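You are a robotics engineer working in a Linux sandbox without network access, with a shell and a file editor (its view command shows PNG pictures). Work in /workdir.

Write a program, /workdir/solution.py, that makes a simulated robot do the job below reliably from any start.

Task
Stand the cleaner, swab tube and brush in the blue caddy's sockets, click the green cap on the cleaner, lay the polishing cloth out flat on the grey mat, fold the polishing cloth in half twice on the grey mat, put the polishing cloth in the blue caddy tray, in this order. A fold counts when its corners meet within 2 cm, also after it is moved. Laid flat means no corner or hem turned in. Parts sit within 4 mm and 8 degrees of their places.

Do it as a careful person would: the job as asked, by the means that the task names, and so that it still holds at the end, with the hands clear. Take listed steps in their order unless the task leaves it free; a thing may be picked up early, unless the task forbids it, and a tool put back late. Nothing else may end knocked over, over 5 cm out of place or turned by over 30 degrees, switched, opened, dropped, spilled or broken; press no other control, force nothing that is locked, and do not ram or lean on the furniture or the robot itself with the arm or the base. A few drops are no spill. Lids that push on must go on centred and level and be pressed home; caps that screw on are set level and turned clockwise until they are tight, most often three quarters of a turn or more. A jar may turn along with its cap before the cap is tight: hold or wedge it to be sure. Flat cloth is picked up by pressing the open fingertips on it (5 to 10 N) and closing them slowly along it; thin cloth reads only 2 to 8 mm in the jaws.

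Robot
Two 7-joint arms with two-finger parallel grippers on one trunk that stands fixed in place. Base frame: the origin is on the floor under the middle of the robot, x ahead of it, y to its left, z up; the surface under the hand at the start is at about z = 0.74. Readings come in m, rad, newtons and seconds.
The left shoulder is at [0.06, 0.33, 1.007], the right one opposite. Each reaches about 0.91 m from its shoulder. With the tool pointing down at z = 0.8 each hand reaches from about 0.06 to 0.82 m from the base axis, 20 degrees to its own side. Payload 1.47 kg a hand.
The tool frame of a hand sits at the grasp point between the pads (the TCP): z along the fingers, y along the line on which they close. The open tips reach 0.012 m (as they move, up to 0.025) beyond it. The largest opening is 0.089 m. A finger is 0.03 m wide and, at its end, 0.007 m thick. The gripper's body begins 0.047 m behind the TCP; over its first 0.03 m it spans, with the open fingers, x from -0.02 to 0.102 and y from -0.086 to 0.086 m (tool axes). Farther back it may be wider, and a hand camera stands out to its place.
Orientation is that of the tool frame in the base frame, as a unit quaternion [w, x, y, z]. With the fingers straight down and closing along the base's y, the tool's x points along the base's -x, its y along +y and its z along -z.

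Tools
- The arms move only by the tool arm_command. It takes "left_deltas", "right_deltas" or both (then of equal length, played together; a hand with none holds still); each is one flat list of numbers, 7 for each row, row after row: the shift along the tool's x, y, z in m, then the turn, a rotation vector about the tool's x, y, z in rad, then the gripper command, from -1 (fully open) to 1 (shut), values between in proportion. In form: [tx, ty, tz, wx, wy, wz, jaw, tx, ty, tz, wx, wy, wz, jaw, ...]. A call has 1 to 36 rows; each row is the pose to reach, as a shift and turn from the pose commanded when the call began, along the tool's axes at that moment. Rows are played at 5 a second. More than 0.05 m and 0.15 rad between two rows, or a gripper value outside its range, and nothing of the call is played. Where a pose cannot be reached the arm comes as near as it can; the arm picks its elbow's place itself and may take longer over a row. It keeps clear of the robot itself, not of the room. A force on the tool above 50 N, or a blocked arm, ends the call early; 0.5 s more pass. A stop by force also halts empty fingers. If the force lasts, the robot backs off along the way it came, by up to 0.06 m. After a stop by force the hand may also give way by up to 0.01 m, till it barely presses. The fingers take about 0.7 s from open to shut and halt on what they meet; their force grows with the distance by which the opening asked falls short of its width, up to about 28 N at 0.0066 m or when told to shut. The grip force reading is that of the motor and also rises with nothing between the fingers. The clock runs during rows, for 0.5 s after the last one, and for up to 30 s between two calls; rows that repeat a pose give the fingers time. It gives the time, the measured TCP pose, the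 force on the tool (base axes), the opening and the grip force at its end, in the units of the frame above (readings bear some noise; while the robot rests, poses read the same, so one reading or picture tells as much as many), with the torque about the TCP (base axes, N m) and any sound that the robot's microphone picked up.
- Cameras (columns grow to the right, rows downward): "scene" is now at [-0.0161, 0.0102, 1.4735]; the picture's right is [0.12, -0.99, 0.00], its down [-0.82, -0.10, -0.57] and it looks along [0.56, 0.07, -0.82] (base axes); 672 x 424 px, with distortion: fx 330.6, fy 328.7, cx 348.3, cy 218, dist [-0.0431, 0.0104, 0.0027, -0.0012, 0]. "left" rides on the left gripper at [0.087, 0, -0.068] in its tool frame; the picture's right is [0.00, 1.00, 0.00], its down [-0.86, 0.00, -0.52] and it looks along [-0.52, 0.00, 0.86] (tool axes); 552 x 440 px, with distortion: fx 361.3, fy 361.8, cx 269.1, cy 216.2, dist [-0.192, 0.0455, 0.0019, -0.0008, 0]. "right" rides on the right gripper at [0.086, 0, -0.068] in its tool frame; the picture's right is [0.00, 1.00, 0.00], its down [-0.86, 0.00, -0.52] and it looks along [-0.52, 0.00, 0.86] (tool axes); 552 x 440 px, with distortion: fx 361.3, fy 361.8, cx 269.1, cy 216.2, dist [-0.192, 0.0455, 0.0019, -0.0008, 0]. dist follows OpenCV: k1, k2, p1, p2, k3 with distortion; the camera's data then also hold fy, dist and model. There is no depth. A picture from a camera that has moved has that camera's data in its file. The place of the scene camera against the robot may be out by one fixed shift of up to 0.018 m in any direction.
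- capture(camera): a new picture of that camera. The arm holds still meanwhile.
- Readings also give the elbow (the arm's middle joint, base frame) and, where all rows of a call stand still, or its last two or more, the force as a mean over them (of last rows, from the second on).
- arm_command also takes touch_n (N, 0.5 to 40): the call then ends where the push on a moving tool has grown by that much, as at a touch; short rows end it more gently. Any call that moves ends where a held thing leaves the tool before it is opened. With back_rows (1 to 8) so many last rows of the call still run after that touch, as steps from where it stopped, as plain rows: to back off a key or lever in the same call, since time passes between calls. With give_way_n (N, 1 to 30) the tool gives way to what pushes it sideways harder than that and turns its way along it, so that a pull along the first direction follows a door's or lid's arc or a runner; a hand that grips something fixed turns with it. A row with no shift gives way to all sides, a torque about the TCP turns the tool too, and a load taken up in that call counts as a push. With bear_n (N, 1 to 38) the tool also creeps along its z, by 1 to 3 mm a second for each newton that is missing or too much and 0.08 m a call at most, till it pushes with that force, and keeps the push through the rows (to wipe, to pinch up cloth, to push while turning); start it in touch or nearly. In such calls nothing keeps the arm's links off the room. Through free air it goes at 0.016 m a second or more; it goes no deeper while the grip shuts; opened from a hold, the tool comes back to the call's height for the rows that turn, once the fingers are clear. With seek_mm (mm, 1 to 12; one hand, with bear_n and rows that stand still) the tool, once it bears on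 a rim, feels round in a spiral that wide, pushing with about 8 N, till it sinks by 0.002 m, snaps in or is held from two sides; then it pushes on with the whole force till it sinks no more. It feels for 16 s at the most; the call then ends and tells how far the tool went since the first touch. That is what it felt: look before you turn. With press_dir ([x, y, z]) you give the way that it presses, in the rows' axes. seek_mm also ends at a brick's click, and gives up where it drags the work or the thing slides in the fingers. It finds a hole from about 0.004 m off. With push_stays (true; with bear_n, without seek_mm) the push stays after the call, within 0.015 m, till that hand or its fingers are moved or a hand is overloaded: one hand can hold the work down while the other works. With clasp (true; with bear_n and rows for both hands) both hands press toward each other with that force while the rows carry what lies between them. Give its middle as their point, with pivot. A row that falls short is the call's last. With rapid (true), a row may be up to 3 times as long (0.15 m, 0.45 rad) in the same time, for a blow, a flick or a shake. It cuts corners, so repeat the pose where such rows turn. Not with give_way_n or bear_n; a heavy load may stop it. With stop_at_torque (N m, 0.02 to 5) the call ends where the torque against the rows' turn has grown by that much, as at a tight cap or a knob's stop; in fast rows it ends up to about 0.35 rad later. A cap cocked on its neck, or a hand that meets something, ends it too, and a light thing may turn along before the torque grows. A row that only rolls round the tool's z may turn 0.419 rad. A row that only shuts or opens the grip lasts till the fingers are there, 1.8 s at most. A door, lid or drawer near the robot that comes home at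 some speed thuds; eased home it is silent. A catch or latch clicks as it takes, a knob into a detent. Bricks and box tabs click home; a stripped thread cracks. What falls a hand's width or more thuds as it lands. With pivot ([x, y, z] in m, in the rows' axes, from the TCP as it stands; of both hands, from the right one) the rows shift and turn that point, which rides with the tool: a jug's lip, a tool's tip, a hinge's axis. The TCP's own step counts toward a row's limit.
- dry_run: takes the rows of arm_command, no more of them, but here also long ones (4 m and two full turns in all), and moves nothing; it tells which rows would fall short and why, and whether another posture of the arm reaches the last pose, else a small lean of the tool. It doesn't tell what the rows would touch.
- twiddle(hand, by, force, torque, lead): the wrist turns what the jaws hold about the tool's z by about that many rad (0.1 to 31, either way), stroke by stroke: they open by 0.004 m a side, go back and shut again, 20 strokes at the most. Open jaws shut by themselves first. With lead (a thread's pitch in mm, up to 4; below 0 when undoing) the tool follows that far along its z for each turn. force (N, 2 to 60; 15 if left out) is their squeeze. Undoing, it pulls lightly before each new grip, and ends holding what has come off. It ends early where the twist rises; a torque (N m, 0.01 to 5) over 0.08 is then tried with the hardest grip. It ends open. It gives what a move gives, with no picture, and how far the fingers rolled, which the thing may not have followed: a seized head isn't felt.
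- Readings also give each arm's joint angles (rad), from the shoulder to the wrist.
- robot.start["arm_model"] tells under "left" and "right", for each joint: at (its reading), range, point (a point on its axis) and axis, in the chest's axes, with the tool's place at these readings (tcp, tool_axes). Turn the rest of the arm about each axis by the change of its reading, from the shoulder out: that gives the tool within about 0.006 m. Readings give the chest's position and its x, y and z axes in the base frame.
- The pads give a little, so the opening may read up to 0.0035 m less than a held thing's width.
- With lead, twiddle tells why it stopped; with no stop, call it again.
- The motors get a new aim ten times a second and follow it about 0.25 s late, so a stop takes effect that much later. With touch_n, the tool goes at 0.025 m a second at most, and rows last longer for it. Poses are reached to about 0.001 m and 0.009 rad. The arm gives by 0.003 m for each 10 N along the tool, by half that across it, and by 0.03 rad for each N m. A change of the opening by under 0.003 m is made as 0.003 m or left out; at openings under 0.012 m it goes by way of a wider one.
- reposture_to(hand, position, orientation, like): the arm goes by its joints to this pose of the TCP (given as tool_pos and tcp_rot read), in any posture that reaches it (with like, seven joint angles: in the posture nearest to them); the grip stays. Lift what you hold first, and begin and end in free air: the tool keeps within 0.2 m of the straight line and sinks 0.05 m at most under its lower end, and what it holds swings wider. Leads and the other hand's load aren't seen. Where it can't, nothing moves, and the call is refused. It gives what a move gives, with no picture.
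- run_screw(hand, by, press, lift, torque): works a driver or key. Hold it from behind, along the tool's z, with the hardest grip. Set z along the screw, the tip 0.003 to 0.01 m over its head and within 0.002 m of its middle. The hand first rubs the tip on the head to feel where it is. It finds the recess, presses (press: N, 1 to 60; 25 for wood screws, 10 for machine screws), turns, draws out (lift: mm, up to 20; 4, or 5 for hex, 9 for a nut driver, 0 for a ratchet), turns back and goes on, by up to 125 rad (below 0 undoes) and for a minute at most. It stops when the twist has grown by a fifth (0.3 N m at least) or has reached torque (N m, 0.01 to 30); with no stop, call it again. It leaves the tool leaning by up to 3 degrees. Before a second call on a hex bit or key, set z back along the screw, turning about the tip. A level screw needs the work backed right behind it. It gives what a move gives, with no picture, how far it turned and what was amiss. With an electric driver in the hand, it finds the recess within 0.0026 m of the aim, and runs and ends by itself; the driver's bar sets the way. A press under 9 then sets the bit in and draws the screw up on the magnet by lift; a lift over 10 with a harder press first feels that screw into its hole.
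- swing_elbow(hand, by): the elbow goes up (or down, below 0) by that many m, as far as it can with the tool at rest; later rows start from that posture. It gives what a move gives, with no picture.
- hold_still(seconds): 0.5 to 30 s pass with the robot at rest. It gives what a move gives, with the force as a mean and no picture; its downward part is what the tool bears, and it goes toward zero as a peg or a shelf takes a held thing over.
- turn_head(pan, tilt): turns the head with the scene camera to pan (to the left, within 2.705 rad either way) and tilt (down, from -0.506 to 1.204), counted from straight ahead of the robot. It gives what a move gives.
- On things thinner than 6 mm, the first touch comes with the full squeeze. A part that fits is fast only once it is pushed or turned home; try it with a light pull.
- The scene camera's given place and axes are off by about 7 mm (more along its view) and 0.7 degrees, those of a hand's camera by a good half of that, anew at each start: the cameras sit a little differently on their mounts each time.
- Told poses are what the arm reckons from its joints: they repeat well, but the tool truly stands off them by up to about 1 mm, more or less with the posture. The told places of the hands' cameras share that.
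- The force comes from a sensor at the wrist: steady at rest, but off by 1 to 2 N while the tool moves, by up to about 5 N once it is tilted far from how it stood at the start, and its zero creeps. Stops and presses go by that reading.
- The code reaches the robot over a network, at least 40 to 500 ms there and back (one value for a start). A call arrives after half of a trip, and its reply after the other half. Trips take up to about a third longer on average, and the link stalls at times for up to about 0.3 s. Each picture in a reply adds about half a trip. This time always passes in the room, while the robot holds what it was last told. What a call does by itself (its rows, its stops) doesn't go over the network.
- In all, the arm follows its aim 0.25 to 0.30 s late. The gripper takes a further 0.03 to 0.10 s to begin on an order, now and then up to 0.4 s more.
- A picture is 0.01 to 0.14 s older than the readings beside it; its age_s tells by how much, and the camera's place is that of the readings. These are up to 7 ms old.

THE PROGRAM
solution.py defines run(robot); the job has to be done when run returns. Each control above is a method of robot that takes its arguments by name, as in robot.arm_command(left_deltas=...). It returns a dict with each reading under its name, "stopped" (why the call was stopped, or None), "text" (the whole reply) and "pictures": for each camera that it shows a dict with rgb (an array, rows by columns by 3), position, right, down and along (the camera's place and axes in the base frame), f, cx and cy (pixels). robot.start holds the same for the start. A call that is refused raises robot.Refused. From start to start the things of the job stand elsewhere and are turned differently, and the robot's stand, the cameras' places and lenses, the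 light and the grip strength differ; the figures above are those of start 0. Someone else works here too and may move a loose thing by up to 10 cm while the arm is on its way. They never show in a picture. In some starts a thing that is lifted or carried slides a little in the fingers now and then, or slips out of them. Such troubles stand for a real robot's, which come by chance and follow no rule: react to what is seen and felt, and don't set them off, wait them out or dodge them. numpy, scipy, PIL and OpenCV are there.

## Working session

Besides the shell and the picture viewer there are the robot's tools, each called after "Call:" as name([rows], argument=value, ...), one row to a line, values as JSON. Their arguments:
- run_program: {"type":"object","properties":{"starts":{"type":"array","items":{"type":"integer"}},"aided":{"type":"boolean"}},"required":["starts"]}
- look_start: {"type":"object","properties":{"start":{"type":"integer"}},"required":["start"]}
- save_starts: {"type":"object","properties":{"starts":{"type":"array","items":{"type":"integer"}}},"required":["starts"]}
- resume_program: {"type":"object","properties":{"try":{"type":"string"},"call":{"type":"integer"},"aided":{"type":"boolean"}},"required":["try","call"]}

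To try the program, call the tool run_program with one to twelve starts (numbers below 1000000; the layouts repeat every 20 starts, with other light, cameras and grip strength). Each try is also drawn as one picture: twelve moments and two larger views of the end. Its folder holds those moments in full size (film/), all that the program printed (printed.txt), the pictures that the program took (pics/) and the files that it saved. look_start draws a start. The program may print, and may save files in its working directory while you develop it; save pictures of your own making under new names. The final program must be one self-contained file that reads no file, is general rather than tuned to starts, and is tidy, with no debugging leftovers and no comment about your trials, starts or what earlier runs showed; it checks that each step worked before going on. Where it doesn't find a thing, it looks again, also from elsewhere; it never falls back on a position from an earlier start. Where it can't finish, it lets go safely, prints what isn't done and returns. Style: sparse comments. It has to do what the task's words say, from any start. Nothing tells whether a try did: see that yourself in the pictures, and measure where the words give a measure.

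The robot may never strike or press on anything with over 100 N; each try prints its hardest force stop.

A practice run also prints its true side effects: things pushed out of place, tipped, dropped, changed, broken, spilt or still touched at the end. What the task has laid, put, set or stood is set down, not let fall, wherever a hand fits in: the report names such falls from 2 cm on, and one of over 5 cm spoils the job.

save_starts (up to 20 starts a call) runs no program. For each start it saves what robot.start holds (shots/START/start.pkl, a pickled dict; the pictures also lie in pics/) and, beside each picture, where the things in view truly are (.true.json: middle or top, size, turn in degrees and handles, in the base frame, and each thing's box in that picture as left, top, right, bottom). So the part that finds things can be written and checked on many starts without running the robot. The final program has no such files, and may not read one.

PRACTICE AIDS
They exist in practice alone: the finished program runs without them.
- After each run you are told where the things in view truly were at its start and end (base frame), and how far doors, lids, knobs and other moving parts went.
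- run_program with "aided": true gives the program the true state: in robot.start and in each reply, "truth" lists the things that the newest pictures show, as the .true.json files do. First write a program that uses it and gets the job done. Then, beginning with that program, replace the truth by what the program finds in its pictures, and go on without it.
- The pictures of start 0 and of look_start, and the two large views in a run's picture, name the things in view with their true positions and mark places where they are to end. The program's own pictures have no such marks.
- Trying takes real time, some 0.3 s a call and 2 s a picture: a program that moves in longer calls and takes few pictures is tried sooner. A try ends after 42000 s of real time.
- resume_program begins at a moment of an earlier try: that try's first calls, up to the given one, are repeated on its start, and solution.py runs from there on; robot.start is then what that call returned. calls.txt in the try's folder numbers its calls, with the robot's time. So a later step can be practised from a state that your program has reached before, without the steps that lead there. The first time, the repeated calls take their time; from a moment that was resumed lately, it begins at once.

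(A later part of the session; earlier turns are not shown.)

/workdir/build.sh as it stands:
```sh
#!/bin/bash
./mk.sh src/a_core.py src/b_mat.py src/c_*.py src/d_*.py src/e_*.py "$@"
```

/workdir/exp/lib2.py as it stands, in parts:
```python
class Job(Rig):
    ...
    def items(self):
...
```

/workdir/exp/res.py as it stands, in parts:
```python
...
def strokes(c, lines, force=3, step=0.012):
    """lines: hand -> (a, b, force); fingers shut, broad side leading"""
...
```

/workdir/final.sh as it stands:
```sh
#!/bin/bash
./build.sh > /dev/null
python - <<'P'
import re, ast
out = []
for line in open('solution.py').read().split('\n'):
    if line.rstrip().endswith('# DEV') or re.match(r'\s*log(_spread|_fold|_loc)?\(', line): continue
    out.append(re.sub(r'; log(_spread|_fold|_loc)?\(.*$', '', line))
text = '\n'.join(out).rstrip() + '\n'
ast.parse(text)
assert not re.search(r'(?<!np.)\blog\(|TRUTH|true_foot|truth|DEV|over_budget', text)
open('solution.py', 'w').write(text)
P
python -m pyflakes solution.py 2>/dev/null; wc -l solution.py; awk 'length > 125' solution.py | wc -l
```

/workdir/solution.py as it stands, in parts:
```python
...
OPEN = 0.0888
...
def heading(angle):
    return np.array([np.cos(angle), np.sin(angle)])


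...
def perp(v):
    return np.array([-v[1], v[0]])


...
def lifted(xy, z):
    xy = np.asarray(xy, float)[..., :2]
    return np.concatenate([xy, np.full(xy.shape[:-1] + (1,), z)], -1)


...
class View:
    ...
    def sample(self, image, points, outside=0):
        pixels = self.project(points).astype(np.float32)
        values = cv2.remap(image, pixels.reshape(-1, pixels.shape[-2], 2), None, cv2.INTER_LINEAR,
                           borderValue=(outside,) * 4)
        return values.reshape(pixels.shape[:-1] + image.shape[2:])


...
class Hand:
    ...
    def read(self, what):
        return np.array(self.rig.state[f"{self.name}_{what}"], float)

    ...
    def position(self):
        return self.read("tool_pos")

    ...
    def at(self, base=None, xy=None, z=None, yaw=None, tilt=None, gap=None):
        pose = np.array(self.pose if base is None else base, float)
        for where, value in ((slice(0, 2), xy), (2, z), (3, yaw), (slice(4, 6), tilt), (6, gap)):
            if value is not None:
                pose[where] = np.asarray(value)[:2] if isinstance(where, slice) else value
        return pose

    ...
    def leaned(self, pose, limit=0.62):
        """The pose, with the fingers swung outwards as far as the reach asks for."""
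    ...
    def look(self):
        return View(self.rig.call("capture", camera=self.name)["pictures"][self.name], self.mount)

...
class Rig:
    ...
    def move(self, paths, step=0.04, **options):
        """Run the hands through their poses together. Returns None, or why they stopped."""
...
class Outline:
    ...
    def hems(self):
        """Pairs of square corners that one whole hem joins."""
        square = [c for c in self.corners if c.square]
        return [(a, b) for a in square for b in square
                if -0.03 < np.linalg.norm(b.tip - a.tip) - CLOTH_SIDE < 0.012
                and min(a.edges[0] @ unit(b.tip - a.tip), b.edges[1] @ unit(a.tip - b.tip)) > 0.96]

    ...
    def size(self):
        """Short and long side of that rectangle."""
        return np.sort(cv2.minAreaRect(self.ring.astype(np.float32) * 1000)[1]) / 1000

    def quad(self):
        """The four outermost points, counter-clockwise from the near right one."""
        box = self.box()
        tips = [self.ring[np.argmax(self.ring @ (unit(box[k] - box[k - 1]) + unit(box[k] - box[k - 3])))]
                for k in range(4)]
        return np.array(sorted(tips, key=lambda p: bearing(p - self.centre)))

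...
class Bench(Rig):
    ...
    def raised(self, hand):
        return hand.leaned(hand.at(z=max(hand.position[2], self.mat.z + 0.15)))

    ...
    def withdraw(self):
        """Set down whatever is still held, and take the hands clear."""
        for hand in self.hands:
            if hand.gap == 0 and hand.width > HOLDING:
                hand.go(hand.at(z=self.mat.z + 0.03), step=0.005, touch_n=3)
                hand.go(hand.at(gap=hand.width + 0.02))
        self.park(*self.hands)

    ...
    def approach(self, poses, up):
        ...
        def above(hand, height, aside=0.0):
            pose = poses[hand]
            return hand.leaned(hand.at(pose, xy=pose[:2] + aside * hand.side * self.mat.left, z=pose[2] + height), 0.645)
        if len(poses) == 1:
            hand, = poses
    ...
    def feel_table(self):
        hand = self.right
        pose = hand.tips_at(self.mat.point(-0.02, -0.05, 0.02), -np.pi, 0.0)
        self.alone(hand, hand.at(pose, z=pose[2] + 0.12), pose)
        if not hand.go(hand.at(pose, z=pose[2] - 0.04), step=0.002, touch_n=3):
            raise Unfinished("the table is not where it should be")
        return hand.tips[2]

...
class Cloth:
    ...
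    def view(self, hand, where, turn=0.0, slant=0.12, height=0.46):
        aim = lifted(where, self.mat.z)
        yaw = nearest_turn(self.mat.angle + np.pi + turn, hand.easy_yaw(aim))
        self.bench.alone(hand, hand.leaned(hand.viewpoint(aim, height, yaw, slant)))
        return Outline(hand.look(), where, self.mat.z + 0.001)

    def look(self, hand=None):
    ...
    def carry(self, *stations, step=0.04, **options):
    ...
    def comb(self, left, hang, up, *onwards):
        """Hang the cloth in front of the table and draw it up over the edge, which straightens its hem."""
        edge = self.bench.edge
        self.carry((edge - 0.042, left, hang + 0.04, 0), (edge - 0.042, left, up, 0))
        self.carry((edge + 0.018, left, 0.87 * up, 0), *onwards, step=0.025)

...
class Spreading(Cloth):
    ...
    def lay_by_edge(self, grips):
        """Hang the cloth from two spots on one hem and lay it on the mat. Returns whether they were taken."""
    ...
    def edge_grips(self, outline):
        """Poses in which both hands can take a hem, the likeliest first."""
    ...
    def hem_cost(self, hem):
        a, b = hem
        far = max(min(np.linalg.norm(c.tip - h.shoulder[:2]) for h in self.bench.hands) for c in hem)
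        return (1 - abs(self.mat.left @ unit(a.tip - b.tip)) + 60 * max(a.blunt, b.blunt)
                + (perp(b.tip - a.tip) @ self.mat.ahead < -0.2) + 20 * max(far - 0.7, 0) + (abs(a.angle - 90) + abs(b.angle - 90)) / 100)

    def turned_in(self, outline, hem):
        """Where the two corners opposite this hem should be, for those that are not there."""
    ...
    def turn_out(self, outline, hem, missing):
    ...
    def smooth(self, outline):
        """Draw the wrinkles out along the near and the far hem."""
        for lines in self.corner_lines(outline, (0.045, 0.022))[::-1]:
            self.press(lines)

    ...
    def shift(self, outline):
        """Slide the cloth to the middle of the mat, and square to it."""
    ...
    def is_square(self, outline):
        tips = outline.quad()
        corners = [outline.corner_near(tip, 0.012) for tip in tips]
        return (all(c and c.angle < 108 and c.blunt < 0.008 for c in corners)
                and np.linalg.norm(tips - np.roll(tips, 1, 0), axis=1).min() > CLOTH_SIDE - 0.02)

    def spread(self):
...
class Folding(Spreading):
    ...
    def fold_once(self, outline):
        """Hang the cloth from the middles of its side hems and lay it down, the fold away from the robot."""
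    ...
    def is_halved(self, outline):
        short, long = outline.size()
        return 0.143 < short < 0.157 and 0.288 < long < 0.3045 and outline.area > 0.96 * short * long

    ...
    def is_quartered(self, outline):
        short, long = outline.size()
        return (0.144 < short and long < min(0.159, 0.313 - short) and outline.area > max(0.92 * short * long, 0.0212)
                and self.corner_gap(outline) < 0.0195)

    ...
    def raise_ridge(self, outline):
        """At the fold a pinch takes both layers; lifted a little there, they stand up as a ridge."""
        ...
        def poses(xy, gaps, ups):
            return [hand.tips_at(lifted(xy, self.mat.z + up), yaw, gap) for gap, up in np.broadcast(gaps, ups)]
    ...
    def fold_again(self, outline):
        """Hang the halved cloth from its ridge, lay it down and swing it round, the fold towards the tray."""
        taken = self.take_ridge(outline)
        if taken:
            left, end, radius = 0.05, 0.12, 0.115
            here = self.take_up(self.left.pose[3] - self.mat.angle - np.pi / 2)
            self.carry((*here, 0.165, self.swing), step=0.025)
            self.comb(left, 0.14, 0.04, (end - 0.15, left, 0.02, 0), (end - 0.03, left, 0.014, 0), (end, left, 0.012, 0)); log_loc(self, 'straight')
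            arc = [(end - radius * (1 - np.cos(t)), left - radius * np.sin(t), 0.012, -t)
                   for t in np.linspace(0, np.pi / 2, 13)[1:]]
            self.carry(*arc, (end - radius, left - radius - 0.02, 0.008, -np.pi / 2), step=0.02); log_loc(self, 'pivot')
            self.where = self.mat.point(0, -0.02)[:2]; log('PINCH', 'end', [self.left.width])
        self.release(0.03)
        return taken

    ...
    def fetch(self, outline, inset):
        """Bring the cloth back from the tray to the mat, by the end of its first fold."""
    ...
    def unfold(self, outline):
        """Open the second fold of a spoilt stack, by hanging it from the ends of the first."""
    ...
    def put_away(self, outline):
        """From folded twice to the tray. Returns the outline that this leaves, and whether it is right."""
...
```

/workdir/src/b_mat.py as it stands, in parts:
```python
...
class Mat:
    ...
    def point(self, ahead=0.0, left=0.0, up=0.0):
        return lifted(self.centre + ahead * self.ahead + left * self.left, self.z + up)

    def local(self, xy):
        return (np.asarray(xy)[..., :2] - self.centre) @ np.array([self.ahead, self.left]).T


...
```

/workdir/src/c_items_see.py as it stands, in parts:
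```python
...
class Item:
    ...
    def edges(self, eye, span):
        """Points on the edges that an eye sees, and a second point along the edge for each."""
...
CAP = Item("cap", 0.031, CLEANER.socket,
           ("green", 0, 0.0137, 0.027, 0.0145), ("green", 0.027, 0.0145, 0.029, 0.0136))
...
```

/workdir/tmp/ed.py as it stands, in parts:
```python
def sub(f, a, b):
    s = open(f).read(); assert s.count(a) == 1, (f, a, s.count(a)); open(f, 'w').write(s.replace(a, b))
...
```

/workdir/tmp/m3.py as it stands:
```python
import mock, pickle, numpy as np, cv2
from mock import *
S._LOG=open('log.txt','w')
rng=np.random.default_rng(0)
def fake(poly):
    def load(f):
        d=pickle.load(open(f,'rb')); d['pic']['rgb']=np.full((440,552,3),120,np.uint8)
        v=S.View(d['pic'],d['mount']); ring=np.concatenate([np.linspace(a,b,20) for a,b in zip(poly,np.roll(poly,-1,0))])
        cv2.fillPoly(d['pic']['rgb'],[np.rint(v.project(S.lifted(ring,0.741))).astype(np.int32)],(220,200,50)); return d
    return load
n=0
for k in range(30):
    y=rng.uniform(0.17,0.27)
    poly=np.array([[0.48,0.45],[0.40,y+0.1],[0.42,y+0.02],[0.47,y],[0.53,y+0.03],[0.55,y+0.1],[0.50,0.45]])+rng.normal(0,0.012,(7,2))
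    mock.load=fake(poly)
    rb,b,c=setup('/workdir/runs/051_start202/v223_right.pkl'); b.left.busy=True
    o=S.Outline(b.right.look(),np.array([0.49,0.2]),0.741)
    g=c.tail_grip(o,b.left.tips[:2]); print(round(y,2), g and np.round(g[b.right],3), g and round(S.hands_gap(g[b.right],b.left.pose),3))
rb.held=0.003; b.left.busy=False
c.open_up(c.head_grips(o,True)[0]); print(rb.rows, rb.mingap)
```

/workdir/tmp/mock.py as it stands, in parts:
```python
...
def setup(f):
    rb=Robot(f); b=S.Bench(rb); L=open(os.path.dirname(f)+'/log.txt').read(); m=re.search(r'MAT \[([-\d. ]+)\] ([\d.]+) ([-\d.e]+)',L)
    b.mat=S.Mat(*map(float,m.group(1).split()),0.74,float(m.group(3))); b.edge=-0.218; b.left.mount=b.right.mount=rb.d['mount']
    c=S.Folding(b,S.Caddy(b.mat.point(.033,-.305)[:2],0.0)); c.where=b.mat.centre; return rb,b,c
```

```bash
cd /workdir; cp -r src tmp/src_052; ./final.sh; awk 'length > 120 {print FILENAME": "FNR": "length}' solution.py; python - <<'P'
import ast,re,builtins
src=open('/workdir/solution.py').read(); t=ast.parse(src)
defs=[n.name for n in ast.walk(t) if isinstance(n,(ast.FunctionDef,ast.ClassDef))]+[x.id for n in t.body if isinstance(n,ast.Assign) for x in ast.walk(n.targets[0]) if isinstance(x,ast.Name)]
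for d in set(defs):
    if len(re.findall(r'\b'+d+r'\b',src))<2: print('unused',d)
# undefined names and unused locals
import symtable
def walk(s,top):
    for sym in s.get_symbols():
        if sym.is_global() and sym.is_referenced() and sym.get_name() not in top and not hasattr(builtins,sym.get_name()): print('undefined',s.get_name(),sym.get_name())
        if s.get_type()=='function' and sym.is_local() and not sym.is_referenced() and not any(sym.get_name() in [y.get_name() for y in c.get_symbols()] for c in s.get_children()) and sym.get_name() not in('_','self','.0'): print('unused local',s.get_name(),sym.get_name())
    for c in s.get_children(): walk(c,top)
st=symtable.symtable(src,'s','exec'); walk(st,{x.get_name() for x in st.get_symbols() if x.is_assigned() or x.is_imported() or x.is_namespace()})
P
grep -n "#" solution.py | grep -v -- "-----"; grep -n ";" solution.py
```

```text
1618 solution.py
5
solution.py: 325: 121
solution.py: 634: 121
solution.py: 744: 121
solution.py: 749: 125
solution.py: 899: 124
solution.py: 1175: 130
solution.py: 1200: 129
solution.py: 1215: 121
solution.py: 1231: 129
solution.py: 1302: 137
solution.py: 1377: 123
solution.py: 1454: 121
solution.py: 1497: 121
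solution.py: 1550: 125
solution.py: 1553: 133
unused local sink down
unused local move position
unused local move axes
unused local table_edge mat
unused local table_edge l
unused local blueness green
unused local __init__ run
unused local corner_near within
unused local quad box
unused local hidden radius
unused local hidden z
unused local edges spokes
unused local patches spokes
unused local patches r0
unused local patches r1
unused local rate_places item
unused local rate_places span
unused local rate_places blur
unused local hands_gap camera
unused local search turn
unused local search aim
unused local search views
unused local grips ends
unused local grips swing
unused local grips gap
unused local pinch closing
unused local carry stations
unused local carry pose
unused local hoist start
unused local release gap
unused local plough pose
unused local plough low
unused local press drop
unused local press pose
unused local press turn
unused local tail_grip corner
unused local corner_lines insets
unused local corner_lines tips
unused local corner_lines k
unused local shift side
unused local shift lead
unused local poses xy
unused local scoop low
136:        # The wrist joint's reading tells which whole turn the yaw is in.
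933:            # An item that has slid down in the fingers seems to sit off centre; the first touch tells.
1240:        # Taken by the same ends again it would fall alike; what hung lowest lies nearest and is a corner.
1292:        # Of a doubled cloth the pinches take the top layer alone, and that opens it.
1483:        # The fingers stay low and close on their way, or the ridge would fall over.
1520:        # Pushed alone, the layers would buckle apart; the roll lifts the fold instead.
60:    """A picture with its camera model; mount is a correction (shift, turn) in camera axes."""
256:    """The grey mat; its frame (ahead, left, up from its middle) is the frame of the work."""
551:    Its bands are (colour, lower z, lower radius, upper z, upper radius); its socket is
933:            # An item that has slid down in the fingers seems to sit off centre; the first touch tells.
1240:        # Taken by the same ends again it would fall alike; what hung lowest lies nearest and is a corner.
1460:        """At the fold a pinch takes both layers; lifted a little there, they stand up as a ridge."""
1520:        # Pushed alone, the layers would buckle apart; the roll lifts the fold instead.
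1616:        print(f"Stopped, because {trouble}. Not done: {'; '.join(todo)}.")
```

```bash
cd /workdir; awk 'length > 120 {print FNR": "$0}' solution.py; python --version
```

```text
325:     """Fit the mat, at its given height, and each camera's mount to the mat's edges. pictures: a list for each camera."""
634:             match[tiles == tile] *= view.sample(maps[colour], here[:, None] + points).mean(1) if len(points) > 2 else 0.4
744:             return hand.leaned(hand.at(pose, xy=pose[:2] + aside * hand.side * self.mat.left, z=pose[2] + height), 0.645)
749:             self.move({h: [self.raised(h), h.leaned(h.at(self.raised(h), xy=h.position[:2] + 0.08 * h.side * self.mat.left))]
899:         pose = hand.at(xy=socket, z=self.mat.z + drop + (0.15 if item is CAP else 0.11), yaw=yaw, tilt=-lean * heading(yaw))
1175:         self.comb(left, hang, 0.55 * hang, (end - 0.15, left, 0.2 * hang, 0), (end - 0.03, left, 0.013, 0), (end, left, 0.004, 0))
1200:         self.bench.move({h: [pose(h, gap, low[h]) for gap in np.r_[0.012, np.linspace(0.012, OPEN, 22), OPEN]] for h in strokes})
1215:         self.bench.move({h: [*[pose(h, 0, drop + up) for up in (0.003, 0, 0)], pose(h, 1, 0)] for h in lines}, step=0.01)
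1231:         self.carry((-0.03, -0.12, 0.4, 0), (-0.03, -0.07, 0.365, 0), (-0.03, 0.26, 0.03, 0), (-0.03, 0.29, 0.015, 0), step=0.025)
1302:                 + (perp(b.tip - a.tip) @ self.mat.ahead < -0.2) + 20 * max(far - 0.7, 0) + (abs(a.angle - 90) + abs(b.angle - 90)) / 100)
1377:             hem = min(outline.hems(), key=lambda h: len(self.turned_in(outline, h)) + 0.1 * self.hem_cost(h), default=None)
1454:         """The middle of the halved cloth's fold, the way out across it, and the left hand's yaw for a ridge that way."""
1497:             self.comb(left, 0.14, 0.04, (end - 0.15, left, 0.02, 0), (end - 0.03, left, 0.014, 0), (end, left, 0.012, 0))
1550:         xy = self.caddy.point(*np.clip(self.caddy.local(outline.quad()[3]) + (inset, -0.035), (-0.08, -0.05), (0.025, 0.05)))
1553:             self.carry((*here, 0.04, 0), (-0.05, here[1] + 0.04, 0.33, 0), (-0.05, -0.1, 0.33, 0), (-0.05, 0.07, 0.02, 0), step=0.03)
Python 3.13.15
```

```bash
cd /workdir; python - <<'P'
exec(open('tmp/ed.py').read())
sub('src/b_mat.py','''"""Fit the mat, at its given height, and each camera's mount to the mat's edges. pictures: a list for each camera."""''','''"""Fit the mat, at its given height, and the cameras' mounts to its edges in each camera's list of pictures."""''')
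sub('src/c_items_see.py','''            match[tiles == tile] *= view.sample(maps[colour], here[:, None] + points).mean(1) if len(points) > 2 else 0.4
''','''            share = view.sample(maps[colour], here[:, None] + points).mean(1) if len(points) > 2 else 0.4
            match[tiles == tile] *= share
''')
sub(B,'''            pose = poses[hand]
            return hand.leaned(hand.at(pose, xy=pose[:2] + aside * hand.side * self.mat.left, z=pose[2] + height), 0.645)
''','''            pose = np.array(poses[hand])
            pose[:3] += lifted(aside * hand.side * self.mat.left, height)
            return hand.leaned(pose, 0.645)
''')
sub(B,'''            self.move({h: [self.raised(h), h.leaned(h.at(self.raised(h), xy=h.position[:2] + 0.08 * h.side * self.mat.left))]
                       for h in poses})
''','''            apart = {h: h.at(self.raised(h), xy=h.position[:2] + 0.08 * h.side * self.mat.left) for h in poses}
            self.move({h: [self.raised(h), h.leaned(apart[h])] for h in poses})
''')
sub(I,'''        pose = hand.at(xy=socket, z=self.mat.z + drop + (0.15 if item is CAP else 0.11), yaw=yaw, tilt=-lean * heading(yaw))
''','''        height = self.mat.z + drop + (0.15 if item is CAP else 0.11)
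        pose = hand.at(xy=socket, z=height, yaw=yaw, tilt=-lean * heading(yaw))
''')
sub(C,'''        self.comb(left, hang, 0.55 * hang, (end - 0.15, left, 0.2 * hang, 0), (end - 0.03, left, 0.013, 0), (end, left, 0.004, 0))
''','''        self.comb(left, hang, 0.55 * hang,
                  (end - 0.15, left, 0.2 * hang, 0), (end - 0.03, left, 0.013, 0), (end, left, 0.004, 0))
''')
sub(C,'''        self.bench.move({h: [pose(h, gap, low[h]) for gap in np.r_[0.012, np.linspace(0.012, OPEN, 22), OPEN]] for h in strokes})
        self.bench.move({h: [pose(h, OPEN, low[h] + 0.003), *[pose(h, OPEN, low[h] + up, max(0.025, 2 * length - 0.06))
                                                              for up in (0.003, 0.03)]]
                         for h, (_, _, length) in strokes.items()}, step=0.012)
''','''        opening = np.r_[0.012, np.linspace(0.012, OPEN, 22), OPEN]
        self.bench.move({h: [pose(h, gap, low[h]) for gap in opening] for h in strokes})
        glides = {h: max(0.025, 2 * length - 0.06) for h, (_, _, length) in strokes.items()}
        self.bench.move({h: [pose(h, OPEN, low[h] + 0.003), pose(h, OPEN, low[h] + 0.003, glide),
                             pose(h, OPEN, low[h] + 0.03, glide)] for h, glide in glides.items()}, step=0.012)
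''')
sub(C,'''        self.bench.move({h: [*[pose(h, 0, drop + up) for up in (0.003, 0, 0)], pose(h, 1, 0)] for h in lines}, step=0.01)
''','''        self.bench.move({h: [pose(h, 0, drop + up) for up in (0.003, 0, 0)] + [pose(h, 1, 0)] for h in lines},
                        step=0.01)
''')
sub(C,'''        self.carry((-0.03, -0.12, 0.4, 0), (-0.03, -0.07, 0.365, 0), (-0.03, 0.26, 0.03, 0), (-0.03, 0.29, 0.015, 0), step=0.025)
''','''        self.carry((-0.03, -0.12, 0.4, 0), (-0.03, -0.07, 0.365, 0), (-0.03, 0.26, 0.03, 0), (-0.03, 0.29, 0.015, 0),
                   step=0.025)
''')
sub(C,'''                + (perp(b.tip - a.tip) @ self.mat.ahead < -0.2) + 20 * max(far - 0.7, 0) + (abs(a.angle - 90) + abs(b.angle - 90)) / 100)
''','''                + (perp(b.tip - a.tip) @ self.mat.ahead < -0.2) + 20 * max(far - 0.7, 0)
                + (abs(a.angle - 90) + abs(b.angle - 90)) / 100)
''')
sub(C,'''            hem = min(outline.hems(), key=lambda h: len(self.turned_in(outline, h)) + 0.1 * self.hem_cost(h), default=None)
''','''            hem = min(outline.hems(), default=None,
                      key=lambda h: len(self.turned_in(outline, h)) + 0.1 * self.hem_cost(h))
''')
sub(F,'''"""The middle of the halved cloth's fold, the way out across it, and the left hand's yaw for a ridge that way."""''','''"""The middle of the first fold, the way out across it, and the left hand's yaw for a ridge that way."""''')
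sub(F,'''            self.comb(left, 0.14, 0.04, (end - 0.15, left, 0.02, 0), (end - 0.03, left, 0.014, 0), (end, left, 0.012, 0)); log_loc''','''            self.comb(left, 0.14, 0.04,
                      (end - 0.15, left, 0.02, 0), (end - 0.03, left, 0.014, 0), (end, left, 0.012, 0)); log_loc''')
sub(F,'''        hand = self.right
        xy = self.caddy.point(*np.clip(self.caddy.local(outline.quad()[3]) + (inset, -0.035), (-0.08, -0.05), (0.025, 0.05)))
''','''        hand, corner = self.right, self.caddy.local(outline.quad()[3])
        xy = self.caddy.point(*np.clip(corner + (inset, -0.035), (-0.08, -0.05), (0.025, 0.05)))
''')
sub(F,'''            self.carry((*here, 0.04, 0), (-0.05, here[1] + 0.04, 0.33, 0), (-0.05, -0.1, 0.33, 0), (-0.05, 0.07, 0.02, 0), step=0.03)
''','''            self.carry((*here, 0.04, 0), (-0.05, here[1] + 0.04, 0.33, 0), (-0.05, -0.1, 0.33, 0),
                       (-0.05, 0.07, 0.02, 0), step=0.03)
''')
P
./build.sh src/z_dev.py; cd tmp; cat > m4.py <<'P'
exec(open('m3.py').read().split('n=0')[0])
def sq(cx,cy,a,b): return np.array([[cx-a,cy-b],[cx+a,cy-b],[cx+a,cy+b],[cx-a,cy+b]])
f='/workdir/runs/051_start202/v187_left.pkl'
mock.load=fake(sq(0.5,0.15,0.148,0.148)); rb,b,c=setup(f); rb.held=0.004
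o=c.look(); print(o.size(), c.is_square(o)); o=c.spread(); c.smooth(o); c.shift(o); h=o.hems()[0]; c.turn_out(o,h,[o.quad()[1]]); c.turn_out(o,h,list(o.quad()[1:3])); print(c.lay_by_edge(c.edge_grips(o)[0]), c.fold_once(o), rb.mingap)
mock.load=fake(sq(0.49,0.15,0.075,0.148)); rb,b,c=setup(f); rb.held=0.004
o=c.look(); print(c.is_halved(o), c.raise_ridge(o), c.fold_again(o), rb.mingap)
mock.load=fake(sq(0.5,0.12,0.075,0.075)); rb,b,c=setup(f); rb.held=0.004
o=c.look(); print(c.is_quartered(o), c.put_away(o)[1]); c.unfold(o); c.fetch(o,0.03); b.withdraw(); print(rb.mingap)
P
python m4.py; cd ..; ./final.sh; awk 'length > 120 {print FNR": "$0}' solution.py; git diff --stat 2>/dev/null; diff -r src tmp/src_052 | grep -c '^<'
```

```text
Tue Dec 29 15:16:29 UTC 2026
[0.29788306 0.29799997] True
True False 0.12217027222515889
True True True 0.33582980854929384
True False
0.18552606952066306
1629 solution.py
0
32
```

```bash
cd /workdir; rm -rf tmp/src_052; cp -r src tmp/src_052; cp solution.py tmp/final_052.py; head -12 solution.py
```

```text
"""Pack the cleaning caddy: stand the three items in their sockets, cap the cleaner,
spread the polishing cloth on the mat, fold it twice and put it in the tray."""
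import itertools

import cv2
import numpy as np
from scipy import ndimage
from scipy.optimize import least_squares
from scipy.spatial.transform import Rotation

OPEN = 0.0888
HOLDING = 0.0007
```

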